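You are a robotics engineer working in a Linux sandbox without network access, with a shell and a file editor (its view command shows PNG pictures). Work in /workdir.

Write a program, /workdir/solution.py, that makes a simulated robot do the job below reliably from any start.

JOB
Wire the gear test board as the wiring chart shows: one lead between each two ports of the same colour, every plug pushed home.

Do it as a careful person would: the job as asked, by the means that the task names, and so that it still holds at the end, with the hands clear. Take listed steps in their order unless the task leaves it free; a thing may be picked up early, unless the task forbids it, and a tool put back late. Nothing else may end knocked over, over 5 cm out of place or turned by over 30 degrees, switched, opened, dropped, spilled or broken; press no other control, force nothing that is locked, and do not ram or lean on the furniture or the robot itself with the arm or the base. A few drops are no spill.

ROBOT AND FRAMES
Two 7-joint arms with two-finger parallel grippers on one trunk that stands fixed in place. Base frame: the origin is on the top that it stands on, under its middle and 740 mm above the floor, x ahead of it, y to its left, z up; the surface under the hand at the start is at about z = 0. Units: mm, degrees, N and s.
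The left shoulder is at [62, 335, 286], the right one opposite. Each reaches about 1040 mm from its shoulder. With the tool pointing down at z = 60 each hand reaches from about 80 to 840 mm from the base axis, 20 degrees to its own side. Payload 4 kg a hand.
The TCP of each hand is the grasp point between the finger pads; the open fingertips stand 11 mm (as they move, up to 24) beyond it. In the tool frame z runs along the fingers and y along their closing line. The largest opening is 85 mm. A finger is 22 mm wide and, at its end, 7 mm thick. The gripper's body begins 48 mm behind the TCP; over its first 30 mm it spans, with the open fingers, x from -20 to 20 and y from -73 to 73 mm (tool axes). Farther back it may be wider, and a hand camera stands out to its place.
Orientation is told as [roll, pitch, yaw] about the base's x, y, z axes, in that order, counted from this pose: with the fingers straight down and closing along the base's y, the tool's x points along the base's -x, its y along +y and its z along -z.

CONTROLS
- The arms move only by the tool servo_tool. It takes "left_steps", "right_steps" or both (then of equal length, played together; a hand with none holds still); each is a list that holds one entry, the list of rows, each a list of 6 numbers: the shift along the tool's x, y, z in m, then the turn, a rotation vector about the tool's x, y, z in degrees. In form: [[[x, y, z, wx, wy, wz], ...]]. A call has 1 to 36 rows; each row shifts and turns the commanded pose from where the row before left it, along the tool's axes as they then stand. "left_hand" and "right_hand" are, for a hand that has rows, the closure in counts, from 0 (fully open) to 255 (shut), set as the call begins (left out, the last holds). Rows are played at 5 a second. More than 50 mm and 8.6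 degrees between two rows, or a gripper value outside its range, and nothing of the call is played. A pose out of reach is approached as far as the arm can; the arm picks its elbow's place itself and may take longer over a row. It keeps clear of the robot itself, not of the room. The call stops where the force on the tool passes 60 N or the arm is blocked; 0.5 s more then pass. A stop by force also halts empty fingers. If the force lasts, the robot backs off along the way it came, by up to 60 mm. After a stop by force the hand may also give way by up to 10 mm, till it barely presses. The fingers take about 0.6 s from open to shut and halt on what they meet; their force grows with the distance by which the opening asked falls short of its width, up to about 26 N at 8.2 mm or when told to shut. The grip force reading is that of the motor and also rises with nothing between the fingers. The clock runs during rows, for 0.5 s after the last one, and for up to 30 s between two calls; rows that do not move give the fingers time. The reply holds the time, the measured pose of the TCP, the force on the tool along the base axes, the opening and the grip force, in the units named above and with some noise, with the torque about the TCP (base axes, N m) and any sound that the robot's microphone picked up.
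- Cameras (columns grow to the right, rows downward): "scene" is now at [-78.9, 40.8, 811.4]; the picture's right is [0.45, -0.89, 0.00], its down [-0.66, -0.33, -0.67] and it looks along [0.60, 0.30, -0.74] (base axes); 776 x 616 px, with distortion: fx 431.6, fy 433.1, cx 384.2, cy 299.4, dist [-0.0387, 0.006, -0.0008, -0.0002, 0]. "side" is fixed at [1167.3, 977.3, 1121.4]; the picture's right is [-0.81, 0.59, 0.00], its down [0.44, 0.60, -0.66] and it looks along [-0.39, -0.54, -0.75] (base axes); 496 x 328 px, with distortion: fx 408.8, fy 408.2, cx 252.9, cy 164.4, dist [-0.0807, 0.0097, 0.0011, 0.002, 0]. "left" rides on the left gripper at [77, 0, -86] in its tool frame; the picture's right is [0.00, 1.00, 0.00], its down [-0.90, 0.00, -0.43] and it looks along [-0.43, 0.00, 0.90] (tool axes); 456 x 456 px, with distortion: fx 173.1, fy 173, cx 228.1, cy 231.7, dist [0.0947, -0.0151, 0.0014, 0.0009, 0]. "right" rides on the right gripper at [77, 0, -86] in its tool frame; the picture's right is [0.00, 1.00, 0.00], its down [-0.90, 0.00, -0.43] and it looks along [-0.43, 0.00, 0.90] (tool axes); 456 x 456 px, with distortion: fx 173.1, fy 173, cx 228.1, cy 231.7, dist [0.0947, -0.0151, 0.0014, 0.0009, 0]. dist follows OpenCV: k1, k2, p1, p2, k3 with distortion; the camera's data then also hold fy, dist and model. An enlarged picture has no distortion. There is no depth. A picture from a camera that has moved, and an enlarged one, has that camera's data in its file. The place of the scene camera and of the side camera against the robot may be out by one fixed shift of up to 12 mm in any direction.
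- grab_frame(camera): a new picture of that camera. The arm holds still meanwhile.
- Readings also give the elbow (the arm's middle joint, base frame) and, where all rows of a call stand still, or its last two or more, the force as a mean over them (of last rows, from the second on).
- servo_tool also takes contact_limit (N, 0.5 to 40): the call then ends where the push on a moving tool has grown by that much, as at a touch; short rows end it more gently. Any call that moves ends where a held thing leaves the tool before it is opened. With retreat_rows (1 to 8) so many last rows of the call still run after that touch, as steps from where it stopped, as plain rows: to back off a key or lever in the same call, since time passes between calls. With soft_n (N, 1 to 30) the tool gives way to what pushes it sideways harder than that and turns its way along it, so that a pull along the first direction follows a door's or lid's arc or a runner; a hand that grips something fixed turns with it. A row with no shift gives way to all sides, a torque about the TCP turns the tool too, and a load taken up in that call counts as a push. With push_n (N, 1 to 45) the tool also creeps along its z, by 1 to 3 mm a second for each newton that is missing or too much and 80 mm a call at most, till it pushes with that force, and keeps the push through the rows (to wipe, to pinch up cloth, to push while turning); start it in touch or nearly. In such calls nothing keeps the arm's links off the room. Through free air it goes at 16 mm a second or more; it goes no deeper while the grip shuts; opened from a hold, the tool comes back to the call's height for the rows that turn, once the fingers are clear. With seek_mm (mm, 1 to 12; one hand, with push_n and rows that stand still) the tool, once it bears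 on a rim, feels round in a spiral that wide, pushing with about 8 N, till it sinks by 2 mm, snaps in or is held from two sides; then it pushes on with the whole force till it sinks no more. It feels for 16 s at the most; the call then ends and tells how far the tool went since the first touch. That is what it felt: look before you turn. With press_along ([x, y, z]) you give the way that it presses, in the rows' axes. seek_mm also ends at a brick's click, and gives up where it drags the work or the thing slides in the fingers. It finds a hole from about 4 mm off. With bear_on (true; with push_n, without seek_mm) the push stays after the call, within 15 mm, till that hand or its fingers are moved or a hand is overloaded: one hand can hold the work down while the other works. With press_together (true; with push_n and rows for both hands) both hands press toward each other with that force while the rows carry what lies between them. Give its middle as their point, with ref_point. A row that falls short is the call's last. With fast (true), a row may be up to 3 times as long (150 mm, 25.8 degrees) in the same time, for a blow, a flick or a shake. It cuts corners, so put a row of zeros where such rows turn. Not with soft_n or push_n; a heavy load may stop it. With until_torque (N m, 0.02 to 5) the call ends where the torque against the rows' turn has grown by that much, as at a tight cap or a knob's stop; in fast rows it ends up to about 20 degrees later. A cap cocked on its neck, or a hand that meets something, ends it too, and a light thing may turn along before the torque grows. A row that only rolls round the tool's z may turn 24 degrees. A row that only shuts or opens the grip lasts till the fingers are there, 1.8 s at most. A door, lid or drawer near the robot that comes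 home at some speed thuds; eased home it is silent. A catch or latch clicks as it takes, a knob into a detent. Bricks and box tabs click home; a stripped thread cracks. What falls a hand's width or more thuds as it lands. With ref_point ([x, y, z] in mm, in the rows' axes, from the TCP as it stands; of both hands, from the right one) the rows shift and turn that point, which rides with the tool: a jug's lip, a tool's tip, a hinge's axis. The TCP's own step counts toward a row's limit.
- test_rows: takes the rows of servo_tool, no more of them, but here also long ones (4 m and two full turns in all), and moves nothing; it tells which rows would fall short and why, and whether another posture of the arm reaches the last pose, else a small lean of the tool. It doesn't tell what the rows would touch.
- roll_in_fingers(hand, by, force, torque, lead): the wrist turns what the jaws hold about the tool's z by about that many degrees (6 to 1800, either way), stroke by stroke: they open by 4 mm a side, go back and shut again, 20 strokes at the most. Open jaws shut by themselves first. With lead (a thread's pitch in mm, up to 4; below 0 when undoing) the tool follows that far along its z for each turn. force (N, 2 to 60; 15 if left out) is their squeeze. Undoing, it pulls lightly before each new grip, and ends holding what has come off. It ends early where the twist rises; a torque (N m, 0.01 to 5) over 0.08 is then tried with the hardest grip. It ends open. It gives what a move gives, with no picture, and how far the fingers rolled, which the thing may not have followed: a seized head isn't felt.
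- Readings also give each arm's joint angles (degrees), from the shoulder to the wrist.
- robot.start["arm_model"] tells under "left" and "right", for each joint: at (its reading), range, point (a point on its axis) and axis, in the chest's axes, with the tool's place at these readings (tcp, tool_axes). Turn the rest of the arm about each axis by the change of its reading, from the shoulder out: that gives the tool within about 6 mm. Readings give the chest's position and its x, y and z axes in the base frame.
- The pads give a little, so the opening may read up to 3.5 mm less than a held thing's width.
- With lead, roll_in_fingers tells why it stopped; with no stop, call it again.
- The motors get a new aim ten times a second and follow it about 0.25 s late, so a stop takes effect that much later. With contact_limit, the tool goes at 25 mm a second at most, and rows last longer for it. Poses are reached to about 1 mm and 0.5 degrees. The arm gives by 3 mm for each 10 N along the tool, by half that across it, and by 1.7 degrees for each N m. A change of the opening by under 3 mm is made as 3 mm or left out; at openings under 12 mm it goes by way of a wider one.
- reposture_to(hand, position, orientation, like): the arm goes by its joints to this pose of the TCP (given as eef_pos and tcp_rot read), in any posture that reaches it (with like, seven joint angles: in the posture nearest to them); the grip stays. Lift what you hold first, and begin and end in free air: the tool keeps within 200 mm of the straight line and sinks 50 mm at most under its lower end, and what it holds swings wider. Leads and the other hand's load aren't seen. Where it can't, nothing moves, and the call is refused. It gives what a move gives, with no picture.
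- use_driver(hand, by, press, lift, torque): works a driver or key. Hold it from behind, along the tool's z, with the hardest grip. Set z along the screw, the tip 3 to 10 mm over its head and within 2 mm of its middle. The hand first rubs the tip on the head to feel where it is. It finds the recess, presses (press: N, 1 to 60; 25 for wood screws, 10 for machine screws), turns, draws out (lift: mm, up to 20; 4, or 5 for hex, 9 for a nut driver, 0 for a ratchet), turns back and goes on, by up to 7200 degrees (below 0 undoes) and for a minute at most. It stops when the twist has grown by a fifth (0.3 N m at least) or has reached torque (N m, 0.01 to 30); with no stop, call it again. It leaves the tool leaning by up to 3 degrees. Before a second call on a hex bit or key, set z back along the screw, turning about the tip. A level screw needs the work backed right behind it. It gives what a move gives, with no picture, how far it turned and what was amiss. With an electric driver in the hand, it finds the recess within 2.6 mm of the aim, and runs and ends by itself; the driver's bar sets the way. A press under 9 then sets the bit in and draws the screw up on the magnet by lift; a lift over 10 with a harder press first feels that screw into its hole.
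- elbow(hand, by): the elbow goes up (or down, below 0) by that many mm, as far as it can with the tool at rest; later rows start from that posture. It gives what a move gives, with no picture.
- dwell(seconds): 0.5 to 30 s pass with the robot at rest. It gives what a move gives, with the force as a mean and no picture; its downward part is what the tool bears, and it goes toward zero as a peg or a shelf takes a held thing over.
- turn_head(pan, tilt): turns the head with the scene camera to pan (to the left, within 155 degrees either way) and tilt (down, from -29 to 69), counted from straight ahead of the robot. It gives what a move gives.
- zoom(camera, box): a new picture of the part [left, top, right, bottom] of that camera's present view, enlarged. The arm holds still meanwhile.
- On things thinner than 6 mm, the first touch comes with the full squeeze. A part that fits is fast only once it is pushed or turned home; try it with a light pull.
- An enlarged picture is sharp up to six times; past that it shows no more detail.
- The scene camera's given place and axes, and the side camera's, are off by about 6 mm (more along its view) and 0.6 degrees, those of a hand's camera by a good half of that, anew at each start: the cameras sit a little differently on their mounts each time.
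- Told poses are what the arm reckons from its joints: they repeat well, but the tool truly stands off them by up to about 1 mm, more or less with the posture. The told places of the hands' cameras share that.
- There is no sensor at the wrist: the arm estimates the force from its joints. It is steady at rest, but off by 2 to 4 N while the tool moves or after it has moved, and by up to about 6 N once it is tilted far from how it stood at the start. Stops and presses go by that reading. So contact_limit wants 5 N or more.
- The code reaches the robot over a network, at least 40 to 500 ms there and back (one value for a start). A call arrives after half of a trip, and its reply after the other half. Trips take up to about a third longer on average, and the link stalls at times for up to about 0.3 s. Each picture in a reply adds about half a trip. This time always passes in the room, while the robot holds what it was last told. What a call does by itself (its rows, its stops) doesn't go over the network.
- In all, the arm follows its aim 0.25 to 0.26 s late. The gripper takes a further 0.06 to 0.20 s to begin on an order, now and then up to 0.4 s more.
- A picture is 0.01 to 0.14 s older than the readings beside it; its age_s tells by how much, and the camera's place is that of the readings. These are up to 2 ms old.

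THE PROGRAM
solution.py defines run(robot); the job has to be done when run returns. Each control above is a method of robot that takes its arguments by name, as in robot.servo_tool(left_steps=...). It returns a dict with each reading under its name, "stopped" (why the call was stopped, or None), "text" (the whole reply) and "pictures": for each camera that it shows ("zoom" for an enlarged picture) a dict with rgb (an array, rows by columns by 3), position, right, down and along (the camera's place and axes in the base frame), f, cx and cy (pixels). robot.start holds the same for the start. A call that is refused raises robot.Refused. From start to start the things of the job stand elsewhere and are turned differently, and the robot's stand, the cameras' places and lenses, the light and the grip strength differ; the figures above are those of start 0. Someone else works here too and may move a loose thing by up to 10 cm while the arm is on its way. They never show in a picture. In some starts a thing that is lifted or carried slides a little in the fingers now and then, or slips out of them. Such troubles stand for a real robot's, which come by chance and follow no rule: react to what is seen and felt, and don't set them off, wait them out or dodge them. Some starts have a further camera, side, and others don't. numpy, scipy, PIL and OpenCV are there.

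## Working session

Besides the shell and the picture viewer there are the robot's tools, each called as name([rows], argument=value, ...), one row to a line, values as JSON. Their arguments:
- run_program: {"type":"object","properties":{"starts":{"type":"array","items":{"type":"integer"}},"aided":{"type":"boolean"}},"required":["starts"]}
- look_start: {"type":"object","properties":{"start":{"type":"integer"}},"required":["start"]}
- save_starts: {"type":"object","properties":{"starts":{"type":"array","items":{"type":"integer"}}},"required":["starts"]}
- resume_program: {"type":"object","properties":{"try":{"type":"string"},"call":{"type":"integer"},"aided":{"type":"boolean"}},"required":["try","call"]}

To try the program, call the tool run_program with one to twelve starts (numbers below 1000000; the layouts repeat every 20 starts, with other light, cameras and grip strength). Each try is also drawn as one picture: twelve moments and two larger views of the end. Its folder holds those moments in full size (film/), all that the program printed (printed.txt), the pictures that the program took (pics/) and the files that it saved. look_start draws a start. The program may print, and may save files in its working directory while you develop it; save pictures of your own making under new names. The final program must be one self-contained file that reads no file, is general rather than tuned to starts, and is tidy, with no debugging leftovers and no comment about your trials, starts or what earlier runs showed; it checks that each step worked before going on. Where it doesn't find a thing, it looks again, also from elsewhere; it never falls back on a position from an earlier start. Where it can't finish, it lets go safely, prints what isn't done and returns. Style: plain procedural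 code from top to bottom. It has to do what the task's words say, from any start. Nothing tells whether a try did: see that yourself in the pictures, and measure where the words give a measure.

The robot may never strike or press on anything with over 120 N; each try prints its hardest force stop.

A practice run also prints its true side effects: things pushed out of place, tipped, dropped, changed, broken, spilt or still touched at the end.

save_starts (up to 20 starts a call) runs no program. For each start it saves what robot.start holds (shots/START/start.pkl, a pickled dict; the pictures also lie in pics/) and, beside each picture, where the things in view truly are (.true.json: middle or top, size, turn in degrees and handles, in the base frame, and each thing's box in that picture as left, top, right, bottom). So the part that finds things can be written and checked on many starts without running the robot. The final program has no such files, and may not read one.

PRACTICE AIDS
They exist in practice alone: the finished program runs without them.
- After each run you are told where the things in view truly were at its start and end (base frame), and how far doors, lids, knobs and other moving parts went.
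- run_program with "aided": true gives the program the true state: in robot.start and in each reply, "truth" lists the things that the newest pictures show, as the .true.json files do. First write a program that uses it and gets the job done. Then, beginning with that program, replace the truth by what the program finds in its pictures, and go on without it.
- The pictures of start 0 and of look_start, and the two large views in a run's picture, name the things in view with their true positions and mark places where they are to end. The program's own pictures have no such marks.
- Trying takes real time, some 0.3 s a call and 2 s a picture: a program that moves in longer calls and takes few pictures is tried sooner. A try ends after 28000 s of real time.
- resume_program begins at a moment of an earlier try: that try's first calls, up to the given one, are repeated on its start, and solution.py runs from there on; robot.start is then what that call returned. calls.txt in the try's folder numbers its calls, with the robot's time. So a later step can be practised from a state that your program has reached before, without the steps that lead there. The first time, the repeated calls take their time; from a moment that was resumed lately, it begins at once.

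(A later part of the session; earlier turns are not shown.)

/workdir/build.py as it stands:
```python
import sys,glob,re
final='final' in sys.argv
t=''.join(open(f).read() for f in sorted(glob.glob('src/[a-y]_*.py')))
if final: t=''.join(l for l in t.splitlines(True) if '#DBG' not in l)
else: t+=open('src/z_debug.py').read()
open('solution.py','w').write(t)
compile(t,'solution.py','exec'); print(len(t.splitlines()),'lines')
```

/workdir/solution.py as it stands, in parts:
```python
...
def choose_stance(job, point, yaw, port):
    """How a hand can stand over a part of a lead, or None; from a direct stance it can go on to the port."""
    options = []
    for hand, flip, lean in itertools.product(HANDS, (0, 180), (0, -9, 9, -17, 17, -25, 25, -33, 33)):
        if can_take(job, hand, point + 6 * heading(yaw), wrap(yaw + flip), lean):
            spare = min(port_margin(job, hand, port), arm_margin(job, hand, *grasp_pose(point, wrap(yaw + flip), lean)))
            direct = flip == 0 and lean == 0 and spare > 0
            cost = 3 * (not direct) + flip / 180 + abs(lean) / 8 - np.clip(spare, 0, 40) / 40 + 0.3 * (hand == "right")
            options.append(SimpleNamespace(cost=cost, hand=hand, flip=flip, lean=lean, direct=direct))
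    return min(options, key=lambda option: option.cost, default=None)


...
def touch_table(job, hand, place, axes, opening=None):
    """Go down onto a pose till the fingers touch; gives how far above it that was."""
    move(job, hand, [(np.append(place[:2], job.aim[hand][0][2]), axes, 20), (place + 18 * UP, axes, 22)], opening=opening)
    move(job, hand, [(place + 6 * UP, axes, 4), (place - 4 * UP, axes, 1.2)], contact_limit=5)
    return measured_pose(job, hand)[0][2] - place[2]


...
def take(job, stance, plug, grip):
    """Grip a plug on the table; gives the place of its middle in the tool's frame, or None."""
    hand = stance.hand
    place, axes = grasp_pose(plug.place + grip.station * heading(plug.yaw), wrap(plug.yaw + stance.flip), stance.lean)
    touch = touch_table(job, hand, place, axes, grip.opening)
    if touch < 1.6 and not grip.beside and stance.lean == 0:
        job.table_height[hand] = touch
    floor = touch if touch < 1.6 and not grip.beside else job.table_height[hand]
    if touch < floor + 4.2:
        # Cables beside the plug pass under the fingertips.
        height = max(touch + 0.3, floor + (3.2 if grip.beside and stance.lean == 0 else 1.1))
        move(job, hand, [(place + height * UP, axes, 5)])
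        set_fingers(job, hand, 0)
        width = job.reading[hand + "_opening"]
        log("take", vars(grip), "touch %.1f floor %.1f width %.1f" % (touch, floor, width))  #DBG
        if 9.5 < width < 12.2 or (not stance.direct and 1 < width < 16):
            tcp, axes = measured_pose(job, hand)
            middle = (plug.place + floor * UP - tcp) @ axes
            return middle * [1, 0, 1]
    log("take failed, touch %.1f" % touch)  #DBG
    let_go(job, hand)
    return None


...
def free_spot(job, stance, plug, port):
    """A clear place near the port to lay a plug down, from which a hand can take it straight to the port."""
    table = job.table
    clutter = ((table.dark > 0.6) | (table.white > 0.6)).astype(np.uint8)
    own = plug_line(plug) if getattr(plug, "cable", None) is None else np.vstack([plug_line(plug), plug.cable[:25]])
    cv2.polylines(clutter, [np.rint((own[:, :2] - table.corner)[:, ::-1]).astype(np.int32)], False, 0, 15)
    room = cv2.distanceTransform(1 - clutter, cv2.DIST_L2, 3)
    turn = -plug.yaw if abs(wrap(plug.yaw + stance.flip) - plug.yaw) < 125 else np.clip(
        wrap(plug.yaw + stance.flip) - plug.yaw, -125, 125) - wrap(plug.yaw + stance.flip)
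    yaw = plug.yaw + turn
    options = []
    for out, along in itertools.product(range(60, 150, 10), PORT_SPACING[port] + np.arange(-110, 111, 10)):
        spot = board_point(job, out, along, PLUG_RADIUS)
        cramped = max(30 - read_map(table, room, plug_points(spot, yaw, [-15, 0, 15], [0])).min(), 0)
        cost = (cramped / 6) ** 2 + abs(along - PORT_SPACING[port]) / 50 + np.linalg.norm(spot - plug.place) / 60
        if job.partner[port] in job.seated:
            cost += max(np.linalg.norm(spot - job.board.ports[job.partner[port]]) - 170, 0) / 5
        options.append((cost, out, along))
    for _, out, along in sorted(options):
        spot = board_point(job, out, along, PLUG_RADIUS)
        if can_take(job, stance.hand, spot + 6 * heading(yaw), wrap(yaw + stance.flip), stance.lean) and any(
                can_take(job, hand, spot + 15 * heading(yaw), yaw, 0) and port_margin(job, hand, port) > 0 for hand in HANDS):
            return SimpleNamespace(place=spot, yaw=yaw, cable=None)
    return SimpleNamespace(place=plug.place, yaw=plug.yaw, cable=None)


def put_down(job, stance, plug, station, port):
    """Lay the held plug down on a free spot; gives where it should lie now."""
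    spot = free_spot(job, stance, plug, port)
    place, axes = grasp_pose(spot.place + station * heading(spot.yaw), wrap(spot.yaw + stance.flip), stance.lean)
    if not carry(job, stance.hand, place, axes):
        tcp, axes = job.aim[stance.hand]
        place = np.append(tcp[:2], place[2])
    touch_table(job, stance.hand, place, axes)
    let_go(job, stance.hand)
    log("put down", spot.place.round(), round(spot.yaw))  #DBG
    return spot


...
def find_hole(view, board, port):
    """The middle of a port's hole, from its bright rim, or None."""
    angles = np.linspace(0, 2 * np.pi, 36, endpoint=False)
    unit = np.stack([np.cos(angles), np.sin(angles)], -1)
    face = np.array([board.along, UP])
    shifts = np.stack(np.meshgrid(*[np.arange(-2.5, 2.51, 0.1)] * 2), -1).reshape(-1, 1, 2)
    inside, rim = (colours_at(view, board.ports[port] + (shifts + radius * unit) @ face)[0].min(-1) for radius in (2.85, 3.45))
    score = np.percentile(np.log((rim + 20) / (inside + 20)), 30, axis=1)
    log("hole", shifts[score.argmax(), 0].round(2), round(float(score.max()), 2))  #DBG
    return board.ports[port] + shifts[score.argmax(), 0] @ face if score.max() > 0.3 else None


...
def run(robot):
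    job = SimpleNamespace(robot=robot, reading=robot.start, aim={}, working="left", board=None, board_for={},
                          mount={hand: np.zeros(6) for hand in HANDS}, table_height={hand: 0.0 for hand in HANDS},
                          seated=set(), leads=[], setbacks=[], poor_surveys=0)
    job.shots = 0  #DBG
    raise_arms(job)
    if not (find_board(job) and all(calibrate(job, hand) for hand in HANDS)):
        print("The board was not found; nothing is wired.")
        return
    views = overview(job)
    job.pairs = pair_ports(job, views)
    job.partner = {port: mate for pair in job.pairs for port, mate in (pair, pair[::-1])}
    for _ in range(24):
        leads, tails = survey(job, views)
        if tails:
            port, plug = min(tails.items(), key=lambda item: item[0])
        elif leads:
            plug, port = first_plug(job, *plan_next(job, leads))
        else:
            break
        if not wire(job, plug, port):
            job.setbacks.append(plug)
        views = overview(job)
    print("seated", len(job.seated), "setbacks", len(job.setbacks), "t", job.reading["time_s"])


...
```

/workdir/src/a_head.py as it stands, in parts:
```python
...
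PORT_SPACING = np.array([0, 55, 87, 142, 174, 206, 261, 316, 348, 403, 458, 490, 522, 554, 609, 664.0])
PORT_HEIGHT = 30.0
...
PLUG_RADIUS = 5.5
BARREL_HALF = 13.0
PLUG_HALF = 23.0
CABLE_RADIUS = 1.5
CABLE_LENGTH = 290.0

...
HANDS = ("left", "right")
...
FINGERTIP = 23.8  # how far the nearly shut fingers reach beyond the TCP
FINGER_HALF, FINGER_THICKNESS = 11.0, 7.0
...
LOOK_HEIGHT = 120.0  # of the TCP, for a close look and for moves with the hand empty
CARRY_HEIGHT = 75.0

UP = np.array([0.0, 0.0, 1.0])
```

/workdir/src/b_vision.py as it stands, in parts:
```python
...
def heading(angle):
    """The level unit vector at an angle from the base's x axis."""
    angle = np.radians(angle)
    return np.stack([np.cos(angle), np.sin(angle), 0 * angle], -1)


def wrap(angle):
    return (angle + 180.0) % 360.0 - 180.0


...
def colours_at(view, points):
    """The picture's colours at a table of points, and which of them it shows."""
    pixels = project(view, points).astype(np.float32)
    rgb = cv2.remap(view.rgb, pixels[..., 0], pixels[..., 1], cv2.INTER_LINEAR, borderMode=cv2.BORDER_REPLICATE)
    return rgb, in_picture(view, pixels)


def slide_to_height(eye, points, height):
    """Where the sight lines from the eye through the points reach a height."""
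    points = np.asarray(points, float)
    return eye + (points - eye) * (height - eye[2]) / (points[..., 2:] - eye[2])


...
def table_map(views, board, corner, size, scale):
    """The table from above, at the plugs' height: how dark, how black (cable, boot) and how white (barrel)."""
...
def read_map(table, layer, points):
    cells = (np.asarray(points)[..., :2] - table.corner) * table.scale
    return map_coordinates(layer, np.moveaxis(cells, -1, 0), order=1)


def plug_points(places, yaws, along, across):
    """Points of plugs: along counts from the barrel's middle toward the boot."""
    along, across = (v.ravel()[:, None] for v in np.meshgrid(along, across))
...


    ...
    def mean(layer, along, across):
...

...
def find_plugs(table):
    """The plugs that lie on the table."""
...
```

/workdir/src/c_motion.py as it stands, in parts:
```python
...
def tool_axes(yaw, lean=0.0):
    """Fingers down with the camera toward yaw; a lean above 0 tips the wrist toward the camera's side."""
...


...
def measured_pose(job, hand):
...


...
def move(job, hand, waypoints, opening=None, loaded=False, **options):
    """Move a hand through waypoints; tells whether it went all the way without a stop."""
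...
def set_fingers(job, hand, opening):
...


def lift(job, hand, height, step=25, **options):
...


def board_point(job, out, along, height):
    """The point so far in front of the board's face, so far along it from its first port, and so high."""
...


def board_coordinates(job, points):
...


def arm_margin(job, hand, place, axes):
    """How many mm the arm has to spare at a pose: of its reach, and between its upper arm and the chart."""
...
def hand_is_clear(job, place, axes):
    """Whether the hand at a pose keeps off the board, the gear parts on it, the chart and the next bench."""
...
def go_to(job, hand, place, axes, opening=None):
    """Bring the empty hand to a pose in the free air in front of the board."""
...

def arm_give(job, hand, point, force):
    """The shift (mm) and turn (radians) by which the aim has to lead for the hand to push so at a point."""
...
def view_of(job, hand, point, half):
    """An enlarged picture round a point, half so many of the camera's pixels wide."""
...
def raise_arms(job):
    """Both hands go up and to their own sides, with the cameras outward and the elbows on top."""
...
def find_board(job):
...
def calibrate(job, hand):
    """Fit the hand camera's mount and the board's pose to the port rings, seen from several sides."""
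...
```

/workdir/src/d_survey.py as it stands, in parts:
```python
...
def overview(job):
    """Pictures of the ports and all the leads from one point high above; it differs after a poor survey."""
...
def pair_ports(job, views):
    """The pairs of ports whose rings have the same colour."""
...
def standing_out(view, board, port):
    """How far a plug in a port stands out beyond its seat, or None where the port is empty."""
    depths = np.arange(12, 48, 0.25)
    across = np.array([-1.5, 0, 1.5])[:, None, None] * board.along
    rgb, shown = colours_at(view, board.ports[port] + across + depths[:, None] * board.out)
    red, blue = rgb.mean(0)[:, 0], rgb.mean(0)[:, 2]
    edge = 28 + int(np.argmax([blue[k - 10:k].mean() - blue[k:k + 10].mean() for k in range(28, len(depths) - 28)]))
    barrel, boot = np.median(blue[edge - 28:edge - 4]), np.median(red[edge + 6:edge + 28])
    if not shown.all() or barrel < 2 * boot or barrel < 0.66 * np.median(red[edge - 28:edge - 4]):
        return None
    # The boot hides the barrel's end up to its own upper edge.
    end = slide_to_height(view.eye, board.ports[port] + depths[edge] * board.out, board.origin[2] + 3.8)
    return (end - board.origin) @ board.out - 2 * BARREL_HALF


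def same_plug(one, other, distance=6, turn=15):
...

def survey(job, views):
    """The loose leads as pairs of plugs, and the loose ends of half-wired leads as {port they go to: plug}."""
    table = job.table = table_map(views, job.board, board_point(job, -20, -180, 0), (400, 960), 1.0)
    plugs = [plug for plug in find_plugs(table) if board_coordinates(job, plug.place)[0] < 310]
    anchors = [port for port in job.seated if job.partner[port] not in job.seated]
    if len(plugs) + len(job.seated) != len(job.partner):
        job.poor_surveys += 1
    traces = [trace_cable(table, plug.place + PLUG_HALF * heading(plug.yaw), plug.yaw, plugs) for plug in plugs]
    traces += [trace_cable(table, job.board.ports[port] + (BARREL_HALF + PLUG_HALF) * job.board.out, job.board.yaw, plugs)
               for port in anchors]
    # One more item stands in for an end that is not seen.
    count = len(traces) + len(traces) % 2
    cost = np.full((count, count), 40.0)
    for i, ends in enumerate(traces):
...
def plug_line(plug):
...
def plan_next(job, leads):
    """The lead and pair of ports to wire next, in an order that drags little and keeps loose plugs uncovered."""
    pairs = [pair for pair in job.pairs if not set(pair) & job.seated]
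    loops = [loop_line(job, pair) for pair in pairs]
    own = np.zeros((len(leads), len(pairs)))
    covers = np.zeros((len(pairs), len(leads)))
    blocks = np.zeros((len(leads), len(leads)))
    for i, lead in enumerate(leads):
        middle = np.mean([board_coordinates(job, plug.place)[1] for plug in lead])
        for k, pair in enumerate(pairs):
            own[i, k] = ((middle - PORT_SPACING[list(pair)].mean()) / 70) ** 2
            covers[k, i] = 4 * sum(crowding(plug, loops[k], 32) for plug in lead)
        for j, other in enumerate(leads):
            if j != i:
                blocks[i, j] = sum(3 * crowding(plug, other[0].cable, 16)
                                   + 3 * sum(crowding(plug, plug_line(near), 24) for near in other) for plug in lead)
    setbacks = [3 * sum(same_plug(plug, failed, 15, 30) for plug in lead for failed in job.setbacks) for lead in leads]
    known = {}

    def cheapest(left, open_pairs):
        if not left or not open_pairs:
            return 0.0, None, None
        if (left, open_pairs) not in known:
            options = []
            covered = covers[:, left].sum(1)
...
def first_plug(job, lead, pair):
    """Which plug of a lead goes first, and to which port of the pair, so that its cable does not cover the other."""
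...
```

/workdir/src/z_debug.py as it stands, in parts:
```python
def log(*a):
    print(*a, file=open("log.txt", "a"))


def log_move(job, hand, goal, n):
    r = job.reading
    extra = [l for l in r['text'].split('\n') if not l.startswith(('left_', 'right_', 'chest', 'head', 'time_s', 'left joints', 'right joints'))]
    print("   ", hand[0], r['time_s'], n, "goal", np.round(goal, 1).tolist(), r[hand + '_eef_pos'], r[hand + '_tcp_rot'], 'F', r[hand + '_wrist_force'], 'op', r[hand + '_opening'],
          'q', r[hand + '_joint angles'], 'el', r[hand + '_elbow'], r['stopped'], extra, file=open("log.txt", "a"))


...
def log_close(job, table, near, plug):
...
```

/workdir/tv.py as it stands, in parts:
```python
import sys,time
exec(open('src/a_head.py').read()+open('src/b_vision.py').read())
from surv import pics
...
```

View /workdir/v/m.png

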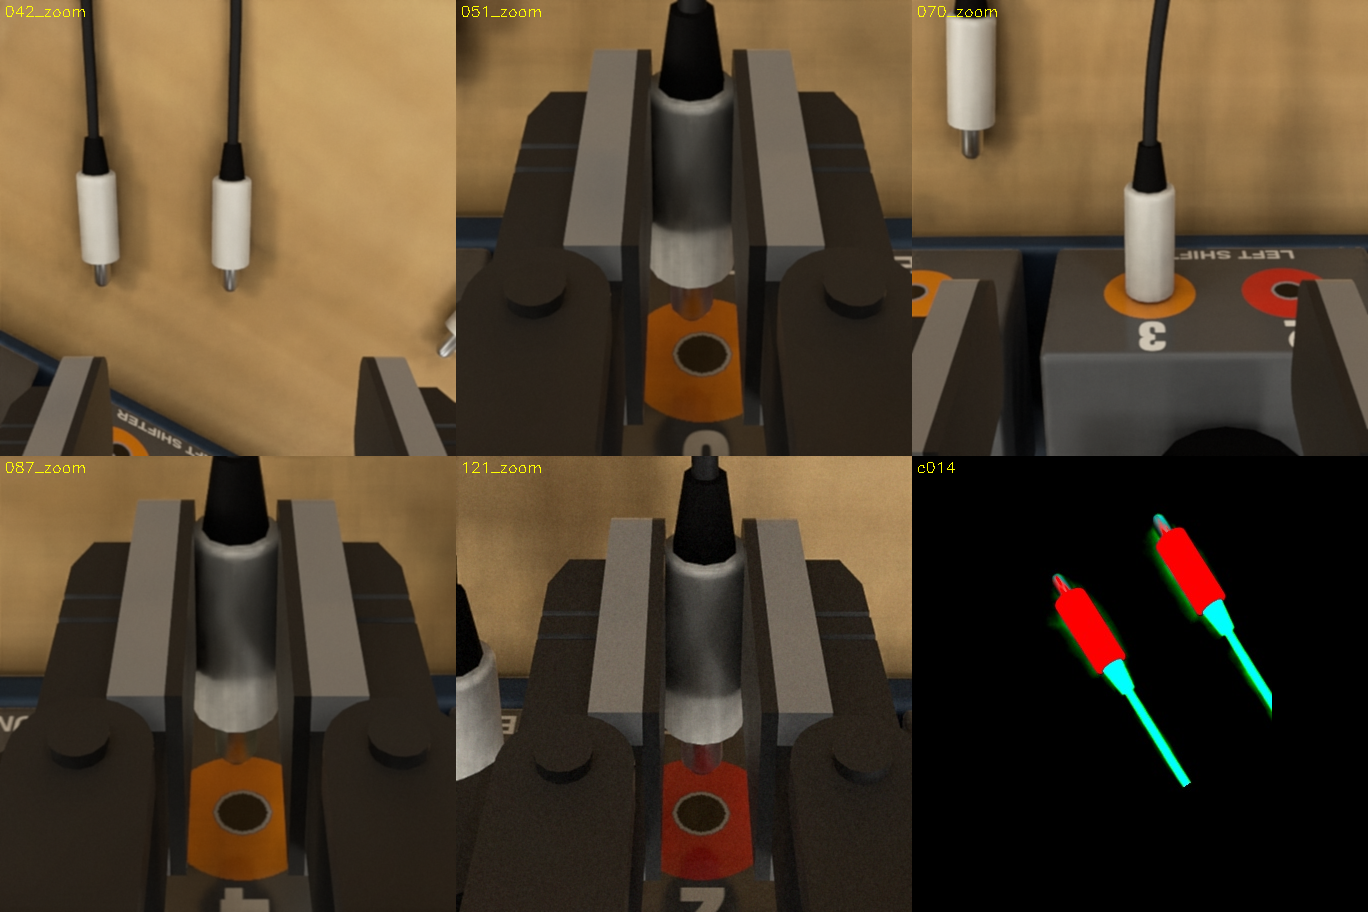

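```bash
cd /workdir && cat > src/e_handle.py <<'E'


# ---------------------------------------------------------------- taking a plug and putting it down

def grasp_pose(point, yaw, lean, back=0.0):
    """The pose at which the fingertips touch the table round a point, or one drawn back from it."""
    axes = tool_axes(yaw, lean)
    tip = np.append(point[:2], FINGER_HALF * abs(np.sin(np.radians(lean))))
    return tip - (FINGERTIP + back) * axes[:, 2], axes


def can_take(job, hand, point, yaw, lean):
    poses = [grasp_pose(point, yaw, lean, back) for back in (0, LOOK_HEIGHT - FINGERTIP)]
    poses.append((np.append(poses[0][0][:2], LOOK_HEIGHT), poses[0][1]))
    return all(hand_is_clear(job, *pose) and arm_margin(job, hand, *pose) > 0 for pose in poses)


def port_margin(job, hand, port):
    return arm_margin(job, hand, board_point(job, 50, PORT_SPACING[port], 50), tool_axes(job.board.yaw))


def choose_stance(job, point, yaw, port):
    """How a hand can stand over a part of a lead, or None; from a direct stance it can go on to the port."""
    options = []
    for hand, flip, lean in itertools.product(HANDS, (0, 180), (0, -9, 9, -17, 17, -25, 25, -33, 33)):
        if can_take(job, hand, point, wrap(yaw + flip), lean):
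            spare = min(port_margin(job, hand, port), arm_margin(job, hand, *grasp_pose(point, wrap(yaw + flip), lean)))
            direct = flip == 0 and lean == 0 and spare > 0
            cost = 3 * (not direct) + flip / 180 + abs(lean) / 8 - np.clip(spare, 0, 40) / 40 + 0.3 * (hand == "right")
            options.append(SimpleNamespace(cost=cost, hand=hand, flip=flip, lean=lean, direct=direct))
    return min(options, key=lambda option: option.cost, default=None)


def close_look(job, stance, point, yaw):
    """A fine map of the table round a point, made from above it, and the loose plugs in it."""
    go_to(job, stance.hand, *grasp_pose(point, wrap(yaw + stance.flip), stance.lean, LOOK_HEIGHT - FINGERTIP), opening=45)
    table = table_map([view_of(job, stance.hand, point, 60)], job.board, point - 65, (130, 130), 3.0)
    return table, loose_plugs(job, table)


def finger_room(job, point, yaw, opening, plugs):
    """How far the fingers round a point stay from these loose plugs and from the plugs in the ports."""
    ported = [job.board.ports[port] + out * job.board.out for port in job.seated | job.unseated for out in (5, 15, 25, 33)]
    room = np.inf
    for bodies, thickness in ((ported, 16), ([p for plug in plugs for p in plug_line(plug)[1:-1]], FINGER_THICKNESS)):
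        offsets = np.reshape(bodies, (-1, 3)) - point
        along = np.maximum(abs(offsets @ heading(yaw)) - FINGER_HALF, 0)
        across = np.maximum(abs(offsets @ heading(yaw + 90)) - opening / 2 - thickness, 0)
        room = min(room, np.hypot(along, across).min(initial=np.inf) - PLUG_RADIUS)
    return room


def choose_grip(job, stance, table, plug, others):
    """Where along a plug, and opened how wide, the fingers meet the fewest cables and no other plug; or None."""
    def blackness(along, across):
        points = plug_points(plug.seen, plug.yaw, along, across)
        return min((read_map(table, table.black, points) > 0.6).sum() / 12, 1.0)

    options = []
    for station, opening in itertools.product((-15, -10, -5, 1, 3, 5, 7, 9, 11, 16, 22, 28), (21.5, 16.5, 27.0)):
        point = plug.place + station * heading(plug.yaw)
        room = finger_room(job, point, plug.yaw, opening, others)
        if room < 0.5 or not can_take(job, stance.hand, point, wrap(plug.yaw + stance.flip), stance.lean):
            continue
        along = np.arange(station - FINGER_HALF - 1, station + FINGER_HALF + 1.1)
        inner, outer = opening / 2, opening / 2 + FINGER_THICKNESS
        over = blackness(along[abs(along) < BARREL_HALF - 1.5], np.arange(-4, 4.1))
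        between = max(blackness(along, side * np.arange(6.5, inner + 0.6)) for side in (-1, 1))
        under = max(blackness(along, side * np.arange(inner + 1, outer + 1.1)) for side in (-1, 1))
        direct = stance.direct and 0 < station < 12
        cost = (10 * over + 3 * between + under + 3 * (not direct) + 0.4 * max(5 - room, 0)
                + 0.08 * abs(station - 5) + 0.06 * abs(opening - 21.5)
                + 4 * sum(np.linalg.norm(point - place) < 5 for place in job.bad_grips))
        options.append(SimpleNamespace(cost=cost, point=point, yaw=plug.yaw, station=station, opening=opening,
                                       direct=direct, over=over, beside=max(between, under) > 0.2 and station < 20))
    best = min(options, key=lambda option: option.cost, default=None)
    return best if best and best.cost < 9 else None


def choose_cable_grip(job, plug, port):
    """A free stretch of a plug's cable, as near to the plug as may be, and the stance for it; or None."""
    if plug.cable is None:
        return None
    clutter = np.argwhere(job.table.dark > 0.7) / job.table.scale + job.table.corner
    options = []
    for k in range(3, 34, 2):
        point, run_on = plug.cable[k], plug.cable[k + 2] - plug.cable[k - 2]
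        yaw = np.degrees(np.arctan2(run_on[1], run_on[0]))
        stance = choose_stance(job, point, yaw, port)
        if stance and point[2] < 8 and finger_room(job, point, yaw, 16.5, job.plugs) > 1:
            offsets = clutter - slide_to_height(job.table.eye, point, PLUG_RADIUS)[:2]
            along, across = abs(offsets @ heading(yaw)[:2]), abs(offsets @ heading(yaw + 90)[:2])
            crossing = min(((along < 13) & (across > 4) & (across < 16)).sum() / 15, 1.0)
            cost = (6 * crossing + k / 6 + abs(stance.lean) / 10 + stance.flip / 180
                    + 4 * sum(np.linalg.norm(point - place) < 10 for place in job.bad_grips))
            options.append(SimpleNamespace(cost=cost, point=point, yaw=yaw, station=PLUG_HALF + 4 * k, opening=16.5,
                                           direct=False, beside=False, stance=stance))
    return min(options, key=lambda option: option.cost, default=None)


def touch_table(job, hand, place, axes, opening=None):
    """Go down onto a pose till the fingers touch; gives how far above it that was."""
    if move(job, hand, [(np.append(place[:2], job.aim[hand][0][2]), axes, 20), (place + 42 * UP, axes, 25)], opening=opening):
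        move(job, hand, [(place + 6 * UP, axes, 5), (place - 4 * UP, axes, 1.3)], contact_limit=6)
    return measured_pose(job, hand)[0][2] - place[2]


def let_go(job, hand):
    set_fingers(job, hand, 18)
    lift(job, hand, LOOK_HEIGHT, step=20)


def take(job, stance, grip):
    """Close the fingers on a part of a lead; gives the table's height there, or None where that failed."""
    hand = stance.hand
    place, axes = grasp_pose(grip.point, wrap(grip.yaw + stance.flip), stance.lean)
    touch = touch_table(job, hand, place, axes, grip.opening)
    floor = touch if abs(touch) < 1.2 and not grip.beside and stance.lean == 0 else job.table_height[hand]
    job.table_height[hand] = floor
    if touch < floor + 4.2:
        # Cables that lie beside the plug are to pass under the fingertips.
        rise = 0.4 if grip.station > 20 or stance.lean else 3.2 if grip.beside else 1.1
        move(job, hand, [(place + max(touch + 0.3, floor + rise) * UP, axes, 5)])
        set_fingers(job, hand, 0)
        width = job.reading[hand + "_opening"]
        log("take", vars(grip), "touch %.1f floor %.1f width %.1f" % (touch, floor, width))  #DBG
        if 9.5 < width < 12.2 or (not grip.direct and 0.6 < width < 16):
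            return floor
    log("take failed, touch %.1f" % touch)  #DBG
    job.bad_grips.append(grip.point)
    let_go(job, hand)
    return None


def carry(job, hand, place, axes):
    """Carry a held plug over the other leads to above a pose; gives up where it is caught or lost."""
    here, here_axes = job.aim[hand]
    above = np.append(place[:2], CARRY_HEIGHT)
    via = above + max(50 - board_coordinates(job, place)[0], 0) * job.board.out
    return move(job, hand, [(np.append(here[:2], CARRY_HEIGHT), here_axes, 12), (via, axes, 12), (above, axes, 12)],
                contact_limit=9)


def free_spot(job, stance, grip, plug, port):
    """A clear place near the port to lay a plug down, from which a hand can take it straight to the port."""
    table = job.table
    clutter = ((table.dark > 0.6) | (table.white > 0.6)).astype(np.uint8)
    own = plug_line(plug) if plug.cable is None else np.vstack([plug_line(plug), plug.cable[:25]])
    cv2.polylines(clutter, [np.rint((own[:, :2] - table.corner)[:, ::-1]).astype(np.int32)], False, 0, 15)
    room = cv2.distanceTransform(1 - clutter, cv2.DIST_L2, 3)
    tool_yaw = float(np.clip(wrap(grip.yaw + stance.flip) - grip.yaw, -125, 125))
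    yaw = wrap(tool_yaw - stance.flip)
    options = []
    for out, along in itertools.product(range(60, 150, 10), PORT_SPACING[port] + np.arange(-150, 151, 10)):
        spot = board_point(job, out, along, PLUG_RADIUS)
        cramped = max(30 - read_map(table, room, plug_points(spot, yaw, [-15, 0, 15], [0])).min(), 0)
        cost = ((cramped / 6) ** 2 + abs(along - PORT_SPACING[port]) / 50 + np.linalg.norm(spot - plug.place) / 60
                + 3 * sum(np.linalg.norm(spot - failed.place) < 25 for failed in job.setbacks))
        if job.partner[port] in job.seated:
            cost += max(np.linalg.norm(spot - job.board.ports[job.partner[port]]) - 170, 0) / 5
        if -60 < along < 710:
            options.append((cost, out, along))
    for _, out, along in sorted(options):
        spot = board_point(job, out, along, PLUG_RADIUS)
        if can_take(job, stance.hand, spot + min(grip.station, 60) * heading(yaw), tool_yaw, stance.lean) and any(
                can_take(job, hand, spot + 15 * heading(yaw), yaw, 0) and port_margin(job, hand, port) > 0 for hand in HANDS):
            return SimpleNamespace(place=spot, yaw=yaw, cable=None)
    return SimpleNamespace(place=grip.point - min(grip.station, 60) * heading(grip.yaw), yaw=grip.yaw, cable=None)


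def put_down(job, stance, grip, plug, port):
    """Lay the held plug down on a free spot; gives where it should lie now."""
    spot = free_spot(job, stance, grip, plug, port)
    place, axes = grasp_pose(spot.place + min(grip.station, 60) * heading(spot.yaw), wrap(spot.yaw + stance.flip), stance.lean)
    if not carry(job, stance.hand, place, axes):
        here, axes = job.aim[stance.hand]
        place = np.append(here[:2], place[2])
    if hand_is_clear(job, place, axes):
        touch_table(job, stance.hand, place, axes)
    let_go(job, stance.hand)
    log("put down", spot.place.round(), round(spot.yaw))  #DBG
    return spot


# ---------------------------------------------------------------- plugging in

def steepest(profile, places, near, reach):
    """Where a brightness profile rises most steeply, within reach of a place, and how steeply."""
    slope = np.gradient(cv2.GaussianBlur(profile[None], (0, 0), 2.5)[0]) * (abs(places - near) < reach)
    return places[slope.argmax()], slope.max()


def held_plug(view, centre, axes):
    """How far the barrel's rear end and front end lie behind where they should, and its front to the side; or None."""
    back, side, down = axes.T
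    steps = np.arange(-24, 24, 0.1)

    def brightness(points):
        return np.log(colours_at(view, points)[0].mean(0)[:, 2] + 30)

    strip = centre + np.linspace(-1.2, 1.2, 7)[:, None, None] * side + steps[:, None] * back
    rear, rear_slope = steepest(-brightness(strip - 3.8 * down), steps, BARREL_HALF, 7)
    front, front_slope = steepest(brightness(strip - 5.0 * down), steps, -BARREL_HALF, 7)
    across = brightness(centre + (front + np.linspace(1, 2.5, 7))[:, None, None] * back + steps[:, None] * side)
    flanks = steepest(across, steps, -PLUG_RADIUS, 1.5)[0], steepest(-across, steps, PLUG_RADIUS, 1.5)[0]
    log("held", np.round([rear - 13, front + 13, rear_slope, front_slope, *flanks], 2))  #DBG
    if min(rear_slope, front_slope) < 0.04:
        return None
    return rear - BARREL_HALF, front + BARREL_HALF, np.mean(flanks) if abs(np.ptp(flanks) - 2 * PLUG_RADIUS) < 0.9 else 0.0


def find_hole(view, board, port):
    """The middle of a port's hole, from its bright rim, or None."""
    angles = np.linspace(0, 2 * np.pi, 36, endpoint=False)
    unit = np.stack([np.cos(angles), np.sin(angles)], -1)
    face = np.array([board.along, UP])
    shifts = np.stack(np.meshgrid(*[np.arange(-2.5, 2.51, 0.1)] * 2), -1).reshape(-1, 1, 2)
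    inside, rim = (colours_at(view, board.ports[port] + (shifts + radius * unit) @ face)[0].min(-1) for radius in (2.85, 3.45))
    score = np.percentile(np.log((rim + 20) / (inside + 20)), 30, axis=1)
    log("hole", shifts[score.argmax(), 0].round(2), round(float(score.max()), 2))  #DBG
    return board.ports[port] + shifts[score.argmax(), 0] @ face if score.max() > 0.3 else None


def push_home(job, hand, home, axes, middle, limit):
    """Push in small steps to the pose at which the plug is home, then ease off: "home", "jammed" or "short"."""
    out = job.board.out
    rest = np.array(job.reading[hand + "_wrist_force"], float)
    aimed = depth = (measured_pose(job, hand)[0] - home) @ out
    push, aside, first_touch, snapped, outcome = 0.0, np.zeros(3), None, None, "short"
    job.trace = []  #DBG
    for _ in range(30):
        # The aim leads by what the arm gives under the push, and yields to the hole sideways.
        aimed -= 2.5 if push > 3 or depth < 8 else 1.8
        shift, turn = arm_give(job, hand, home + depth * out + axes @ middle, -(max(push, 0) + 2) * out)
        aim = home + aside + shift + (aimed - shift @ out) * out, Rotation.from_rotvec(turn).as_matrix() @ axes
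        if not move(job, hand, [(*aim, 10)], loaded=True):
            break
        force = job.reading[hand + "_wrist_force"] - rest
        before, push, depth = depth, force @ out, (measured_pose(job, hand)[0] - home) @ out
        job.trace.append("%.1f:%.0f(%.0f,%.0f)%s" % (depth, push, force[1], force[2], "S" * ("snap" in job.reading["text"])))  #DBG
        if push > 4:
            aside = np.clip(aside + 0.1 * (force - push * out), -2, 2)
        if snapped is not None and (before - depth < 0.5 or push > snapped + 6 or depth < -1.5):
            break
        if snapped is None and "snap" in job.reading["text"]:
            snapped, outcome = push, "home"
        elif snapped is None:
            if first_touch is None and push > 3:
                first_touch = depth, push
            if depth > 7.3 and first_touch and push > first_touch[1] + 11 and first_touch[0] - depth < 0.06 * (push - first_touch[1]):
                outcome = "jammed"
                break
            if depth < -2 or push > limit:
                break
    log("push", outcome, aside.round(1), " ".join(job.trace))  #DBG
    move(job, hand, [(measured_pose(job, hand)[0], axes, 6)], loaded=True)
    return outcome


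def seat_of(job, hand, port):
    """Where the middle of a plug is when it is home, as this hand reckons."""
    board = job.board_for[hand]
    return np.append(board.ports[port, :2], PORT_HEIGHT + job.table_height[hand]) + (BARREL_HALF + SEAT_GAP) * board.out


def insert(job, hand, middle, port):
    """Take the held plug to a port and push it in; tells whether the plug has left the hand."""
    board, axes = job.board_for[hand], tool_axes(job.board_for[hand].yaw)
    home = seat_of(job, hand, port) - axes @ middle
    ready = home + 17.5 * board.out
    if not (carry(job, hand, ready, axes) and move(job, hand, [(ready, axes, 8), (ready, axes, 8)], contact_limit=9)):
        return False
    tcp, held_axes = measured_pose(job, hand)
    centre = tcp + held_axes @ middle
    view = view_of(job, hand, centre - 8 * board.out, 38)
    log("shot", job.shots, middle.round(1))  #DBG
    lie, hole = held_plug(view, centre, held_axes), find_hole(view, board, port)
    if lie is None or abs(lie[0] - lie[1] - 0.3) > 1.3 or abs(lie[0] + lie[1]) / 2 > 1.8:
        return False
    if hole is not None:
        home += (hole - board.ports[port]) @ board.along * board.along - lie[2] * axes[:, 1]
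    move(job, hand, [(home + 11.5 * board.out, axes, 4)])
    outcome = push_home(job, hand, home, axes, middle, limit=PUSH_LIMIT)
    if outcome == "jammed":
        move(job, hand, [(home + 22 * board.out, axes, 5)])
        return False
    let_go(job, hand)
    (job.seated if outcome == "home" else job.unseated).add(port)
    check_port(job, hand, port)  #DBG
    return True


def check_port(job, hand, port):
    """Look at a port from close by and note whether a plug is in it and home; gives how far it stands out."""
    board = job.board_for[hand]
    go_to(job, hand, board_point(job, 35, PORT_SPACING[port], LOOK_HEIGHT), tool_axes(board.yaw), opening=45)
    gap = standing_out(view_of(job, hand, board.ports[port] + 20 * board.out, 45), board, port)
    log("check", port, job.shots, gap)  #DBG
    job.seated.discard(port)
    job.unseated.discard(port)
    if gap is not None:
        (job.seated if gap < 1.5 else job.unseated).add(port)
    return gap


def press_in(job, port):
    """Push home a plug that hangs in its port, with the fingers behind its barrel where they cannot slide."""
    hand = max(HANDS, key=lambda hand: port_margin(job, hand, port))
    gap = check_port(job, hand, port)
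    if port not in job.unseated:
        return
    out, axes = job.board_for[hand].out, tool_axes(job.board_for[hand].yaw)
    middle = np.array([-BARREL_HALF - FINGER_HALF, 0, FINGERTIP - 7])
    home = seat_of(job, hand, port) - axes @ middle
    behind = home + (gap + 1.5) * out
    move(job, hand, [(np.append(behind[:2], LOOK_HEIGHT), axes, 20), (behind + 20 * UP, axes, 20)], opening=18)
    if move(job, hand, [(behind, axes, 5)], contact_limit=6):
        set_fingers(job, hand, 0)
        log("behind, width", job.reading[hand + "_opening"])  #DBG
        push_home(job, hand, home, axes, middle, limit=52)
    let_go(job, hand)
    check_port(job, hand, port)


def wire(job, plug, port):
    """Bring a plug from the table into a port, laying it down in between where needed; tells whether it got on."""
    tolerance = 7, 15
    for _ in range(4):
        stance, grip = choose_stance(job, plug.place + 6 * heading(plug.yaw), plug.yaw, port), None
        log("wire", port, plug.place.round(), round(plug.yaw), stance and vars(stance))  #DBG
        if stance:
            table, near = close_look(job, stance, plug.place, plug.yaw)
            log_close(job, table, near, plug)  #DBG
            seen = [other for other in near if same_plug(other, plug, *tolerance)]
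            if len(seen) != 1:
                return False
            seen[0].cable, plug = plug.cable, seen[0]
            grip = choose_grip(job, stance, table, plug, [other for other in near if other is not plug])
        if grip is None:
            grip = choose_cable_grip(job, plug, port)
            if grip is None:
                return False
            go_to(job, grip.stance.hand, *grasp_pose(grip.point, wrap(grip.yaw + grip.stance.flip), grip.stance.lean, 96))
            if take(job, grip.stance, grip) is not None:
                put_down(job, grip.stance, grip, plug, port)
            return False
        floor = take(job, stance, grip)
        if floor is None:
            return False
        tcp, axes = measured_pose(job, stance.hand)
        if grip.direct and insert(job, stance.hand, (plug.place + floor * UP - tcp) @ axes * [1, 0, 1], port):
            return True
        plug, tolerance = put_down(job, stance, grip, plug, port), (12, 35)
    return False


# ---------------------------------------------------------------- the job

def run(robot):
    job = SimpleNamespace(robot=robot, reading=robot.start, aim={}, working="left", board=None, board_for={},
                          mount={hand: np.zeros(6) for hand in HANDS}, table_height={hand: 0.0 for hand in HANDS},
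                          seated=set(), unseated=set(), leads=[], setbacks=[], bad_grips=[], poor_surveys=0)
    job.shots = 0  #DBG
    raise_arms(job)
    if not (find_board(job) and all(calibrate(job, hand) for hand in HANDS)):
        print("The board was not found; nothing is wired.")
        return
    views = overview(job)
    job.pairs = pair_ports(job, views)
    job.partner = {port: mate for pair in job.pairs for port, mate in (pair, pair[::-1])}
    for _ in range(26):
        leads, tails = survey(job, views)
        if tails:
            port, plug = min(tails.items(), key=lambda item: item[0])
        elif leads:
            plug, port = first_plug(job, *plan_next(job, leads))
        else:
            break
        if not wire(job, plug, port):
            job.setbacks.append(plug)
        for port in sorted(job.unseated):
            press_in(job, port)
        views = overview(job)
    print("seated", len(job.seated), "setbacks", len(job.setbacks), "t", job.reading["time_s"])
E
python - <<'E'
s=open('src/a_head.py').read()
s=s.replace("CABLE_RADIUS = 1.5\n","SEAT_GAP = 0.6  # between the face and the barrel of a plug that is home\nCABLE_RADIUS = 1.5\n")
s=s.replace("CARRY_HEIGHT = 75.0\n","CARRY_HEIGHT = 75.0\nPUSH_LIMIT = 40.0  # N\n")
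open('src/a_head.py','w').write(s)
s=open('src/d_survey.py').read()
s=s.replace("@ board.out - 2 * BARREL_HALF\n","@ board.out - 2 * BARREL_HALF - SEAT_GAP\n")
s=s.replace('''def survey(job, views):''','''def loose_plugs(job, table):
    """The plugs in a map, without those in the ports and without what lies beyond the table's edge."""
    ported = [job.board.ports[port] + out * job.board.out for port in job.seated | job.unseated for out in (8, 14, 20, 25)]
    ported = slide_to_height(table.eye, np.reshape(ported, (-1, 3)), PLUG_RADIUS)
    return [plug for plug in find_plugs(table) if board_coordinates(job, plug.place)[0] < 310
            and not (np.linalg.norm(ported - plug.seen, axis=1) < 6).any()]


def survey(job, views):''')
s=s.replace('''    plugs = [plug for plug in find_plugs(table) if board_coordinates(job, plug.place)[0] < 310]
    anchors = [port for port in job.seated if job.partner[port] not in job.seated]
    if len(plugs) + len(job.seated) != len(job.partner):''','''    plugs, taken = loose_plugs(job, table), job.seated | job.unseated
    anchors = [port for port in taken if job.partner[port] not in taken]
    if len(plugs) + len(taken) != len(job.partner):''')
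s=s.replace("if not set(pair) & job.seated]","if not set(pair) & (job.seated | job.unseated)]")
open('src/d_survey.py','w').write(s)
s=open('src/z_debug.py').read()
s=s.replace('''    print(*a, file=open("log.txt", "a"))''','''    import re
    t = " ".join(str(x) for x in a)
    t = re.sub(r"np\\.(?:float\\d+|int\\d+)\\(([^)]*)\\)", r"\\1", t).replace("np.", "").replace("'", "")
    t = re.sub(r"(\\.\\d\\d)\\d+", r"\\1", t)
    print(" ".join(t.split()), file=open("log.txt", "a"))


np.set_printoptions(suppress=True)''')
open('src/z_debug.py','w').write(s)
E
python build.py
```

```text
1097 lines
```

run_program(starts=[0,4,3,8])

```text
start 0: the program ran to its end; ended at 1638 s after 975 calls; force stops 5, the hardest at 62 N; side effects: none; picture: runs/010_start0/film.png
truly, at the start (base frame, mm): gear lead middle [735.0, -34.0, 2.0]; white plug middle [643.0, -52.0, 6.0], turned 89.0 degrees; white plug middle [643.0, -13.0, 6.0], turned 89.0 degrees; gear lead middle [691.0, 133.0, 2.0]; white plug middle [622.0, 67.0, 6.0], turned 122.0 degrees; white plug middle [603.0, 101.0, 6.0], turned 122.0 degrees; gear lead middle [738.0, 180.0, 3.0]; white plug middle [645.0, 166.0, 6.0], turned 89.0 degrees; white plug middle [646.0, 204.0, 5.0], turned 86.0 degrees; gear lead middle [691.0, 272.0, 2.0]; white plug middle [598.0, 257.0, 6.0], turned 88.0 degrees; white plug middle [599.0, 295.0, 6.0], turned 88.0 degrees; gear lead middle [745.0, 365.0, 2.0]; white plug middle [656.0, 333.0, 6.0], turned 98.0 degrees; white plug middle [651.0, 370.0, 6.0], turned 98.0 degrees; gear lead middle [773.0, 441.0, 2.0]
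truly, at the end (base frame, mm): gear lead middle [654.0, 2.0, 16.0]; white plug middle [563.0, -27.0, 30.0], turned 90.0 degrees; white plug middle [563.0, 28.0, 30.0], turned 90.0 degrees; gear lead middle [654.0, 87.0, 16.0]; white plug middle [563.0, 60.0, 30.0], turned 90.0 degrees; white plug middle [563.0, 115.0, 30.0], turned 90.0 degrees; gear lead middle [653.0, 187.0, 14.0]; white plug middle [563.0, 147.0, 30.0], turned 90.0 degrees; white plug middle [563.0, 234.0, 30.0], turned 90.0 degrees; gear lead middle [652.0, 234.0, 16.0]; white plug middle [563.0, 179.0, 30.0], turned 90.0 degrees; white plug middle [563.0, 289.0, 30.0], turned 90.0 degrees; gear lead middle [745.0, 365.0, 2.0]; white plug middle [656.0, 333.0, 6.0], turned 98.0 degrees; white plug middle [651.0, 370.0, 6.0], turned 98.0 degrees; gear lead middle [773.0, 441.0, 2.0]
seated 11 setbacks 7 t 1636.5

start 4: the program ran to its end; ended at 59 s after 27 calls; force stops 0; side effects: none; picture: runs/010_start4/film.png
truly, at the start (base frame, mm): gear lead middle [778.0, -34.0, 2.0]; white plug middle [685.0, -50.0, 6.0], turned 88.0 degrees; white plug middle [686.0, -12.0, 6.0], turned 88.0 degrees; gear lead middle [709.0, 15.0, 2.0]; white plug middle [613.0, 28.0, 6.0], turned 59.0 degrees; white plug middle [633.0, 60.0, 6.0], turned 59.0 degrees; gear lead middle [763.0, 245.0, 2.0]; white plug middle [674.0, 213.0, 6.0], turned 98.0 degrees; white plug middle [669.0, 251.0, 6.0], turned 98.0 degrees; gear lead middle [689.0, 174.0, 2.0]; white plug middle [595.0, 183.0, 6.0], turned 73.0 degrees; white plug middle [606.0, 219.0, 6.0], turned 73.0 degrees; gear lead middle [661.0, 291.0, 2.0]; white plug middle [570.0, 269.0, 6.0], turned 92.0 degrees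; white plug middle [568.0, 307.0, 6.0], turned 92.0 degrees; gear lead middle [719.0, 342.0, 2.0]
truly, at the end (base frame, mm): gear lead middle [778.0, -34.0, 2.0]; white plug middle [685.0, -50.0, 6.0], turned 88.0 degrees; white plug middle [686.0, -12.0, 6.0], turned 88.0 degrees; gear lead middle [709.0, 15.0, 2.0]; white plug middle [613.0, 28.0, 6.0], turned 59.0 degrees; white plug middle [633.0, 60.0, 6.0], turned 59.0 degrees; gear lead middle [763.0, 245.0, 2.0]; white plug middle [674.0, 213.0, 6.0], turned 98.0 degrees; white plug middle [669.0, 251.0, 6.0], turned 98.0 degrees; gear lead middle [689.0, 174.0, 2.0]; white plug middle [595.0, 183.0, 6.0], turned 73.0 degrees; white plug middle [606.0, 219.0, 6.0], turned 73.0 degrees; gear lead middle [661.0, 291.0, 2.0]; white plug middle [570.0, 269.0, 6.0], turned 92.0 degrees; white plug middle [568.0, 307.0, 6.0], turned 92.0 degrees; gear lead middle [719.0, 342.0, 2.0]
The board was not found; nothing is wired.

start 3: the program ran to its end; ended at 45 s after 25 calls; force stops 0; side effects: none; picture: runs/010_start3/film.png
truly, at the start (base frame, mm): gear lead middle [822.0, 22.0, 2.0]; white plug middle [731.0, -3.0, 6.0], turned 93.0 degrees; white plug middle [729.0, 35.0, 6.0], turned 93.0 degrees; gear lead middle [807.0, 112.0, 2.0]; white plug middle [722.0, 71.0, 6.0], turned 104.0 degrees; white plug middle [713.0, 108.0, 6.0], turned 104.0 degrees; gear lead middle [804.0, 173.0, 2.0]; white plug middle [711.0, 163.0, 6.0], turned 84.0 degrees; white plug middle [714.0, 201.0, 6.0], turned 84.0 degrees; gear lead middle [788.0, 243.0, 2.0]; white plug middle [694.0, 246.0, 6.0], turned 76.0 degrees; white plug middle [703.0, 283.0, 6.0], turned 77.0 degrees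; gear lead middle [665.0, 267.0, 3.0]; white plug middle [601.0, 217.0, 6.0], turned 62.0 degrees; white plug middle [618.0, 251.0, 6.0], turned 62.0 degrees; gear lead middle [799.0, 427.0, 3.0]
truly, at the end (base frame, mm): gear lead middle [822.0, 22.0, 2.0]; white plug middle [731.0, -3.0, 6.0], turned 93.0 degrees; white plug middle [729.0, 35.0, 6.0], turned 93.0 degrees; gear lead middle [807.0, 112.0, 2.0]; white plug middle [722.0, 71.0, 6.0], turned 104.0 degrees; white plug middle [713.0, 108.0, 6.0], turned 104.0 degrees; gear lead middle [804.0, 173.0, 2.0]; white plug middle [711.0, 163.0, 6.0], turned 84.0 degrees; white plug middle [714.0, 201.0, 6.0], turned 84.0 degrees; gear lead middle [788.0, 243.0, 2.0]; white plug middle [694.0, 246.0, 6.0], turned 76.0 degrees; white plug middle [703.0, 283.0, 6.0], turned 77.0 degrees; gear lead middle [665.0, 267.0, 3.0]; white plug middle [601.0, 217.0, 6.0], turned 62.0 degrees; white plug middle [618.0, 251.0, 6.0], turned 62.0 degrees; gear lead middle [799.0, 427.0, 3.0]
The board was not found; nothing is wired.

start 8: the program ran to its end; ended at 1561 s after 929 calls; force stops 2, the hardest at 63 N; side effects: none; picture: runs/010_start8/film.png
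truly, at the start (base frame, mm): gear lead middle [790.0, -2.0, 2.0]; white plug middle [701.0, -35.0, 6.0], turned 99.0 degrees; white plug middle [696.0, 3.0, 6.0], turned 99.0 degrees; gear lead middle [845.0, 193.0, 1.0]; white plug middle [752.0, 177.0, 6.0], turned 88.0 degrees; white plug middle [754.0, 215.0, 6.0], turned 87.0 degrees; gear lead middle [752.0, 131.0, 2.0]; white plug middle [657.0, 129.0, 6.0], turned 79.0 degrees; white plug middle [664.0, 167.0, 6.0], turned 79.0 degrees; gear lead middle [769.0, 296.0, 4.0]; white plug middle [694.0, 243.0, 5.0], turned 112.0 degrees; white plug middle [688.0, 253.0, 6.0], turned 114.0 degrees; gear lead middle [726.0, 304.0, 10.0]; white plug middle [793.0, 221.0, 6.0], turned -103.0 degrees; white plug middle [621.0, 373.0, 5.0], turned 65.0 degrees; gear lead middle [734.0, 425.0, 2.0]
truly, at the end (base frame, mm): gear lead middle [654.0, 1.0, 15.0]; white plug middle [563.0, -27.0, 30.0], turned 90.0 degrees; white plug middle [563.0, 28.0, 30.0], turned 90.0 degrees; gear lead middle [845.0, 192.0, 1.0]; white plug middle [753.0, 174.0, 6.0], turned 92.0 degrees; white plug middle [752.0, 213.0, 6.0], turned 86.0 degrees; gear lead middle [654.0, 86.0, 16.0]; white plug middle [563.0, 60.0, 30.0], turned 90.0 degrees; white plug middle [563.0, 115.0, 30.0], turned 90.0 degrees; gear lead middle [748.0, 223.0, 8.0]; white plug middle [688.0, 207.0, 8.0], turned 58.0 degrees; white plug middle [645.0, 209.0, 7.0], turned 110.0 degrees; gear lead middle [707.0, 252.0, 12.0]; white plug middle [762.0, 193.0, 6.0], turned -80.0 degrees; white plug middle [636.0, 352.0, 6.0], turned 42.0 degrees; gear lead middle [648.0, 391.0, 15.0]
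seated 8 setbacks 14 t 1560.4
```

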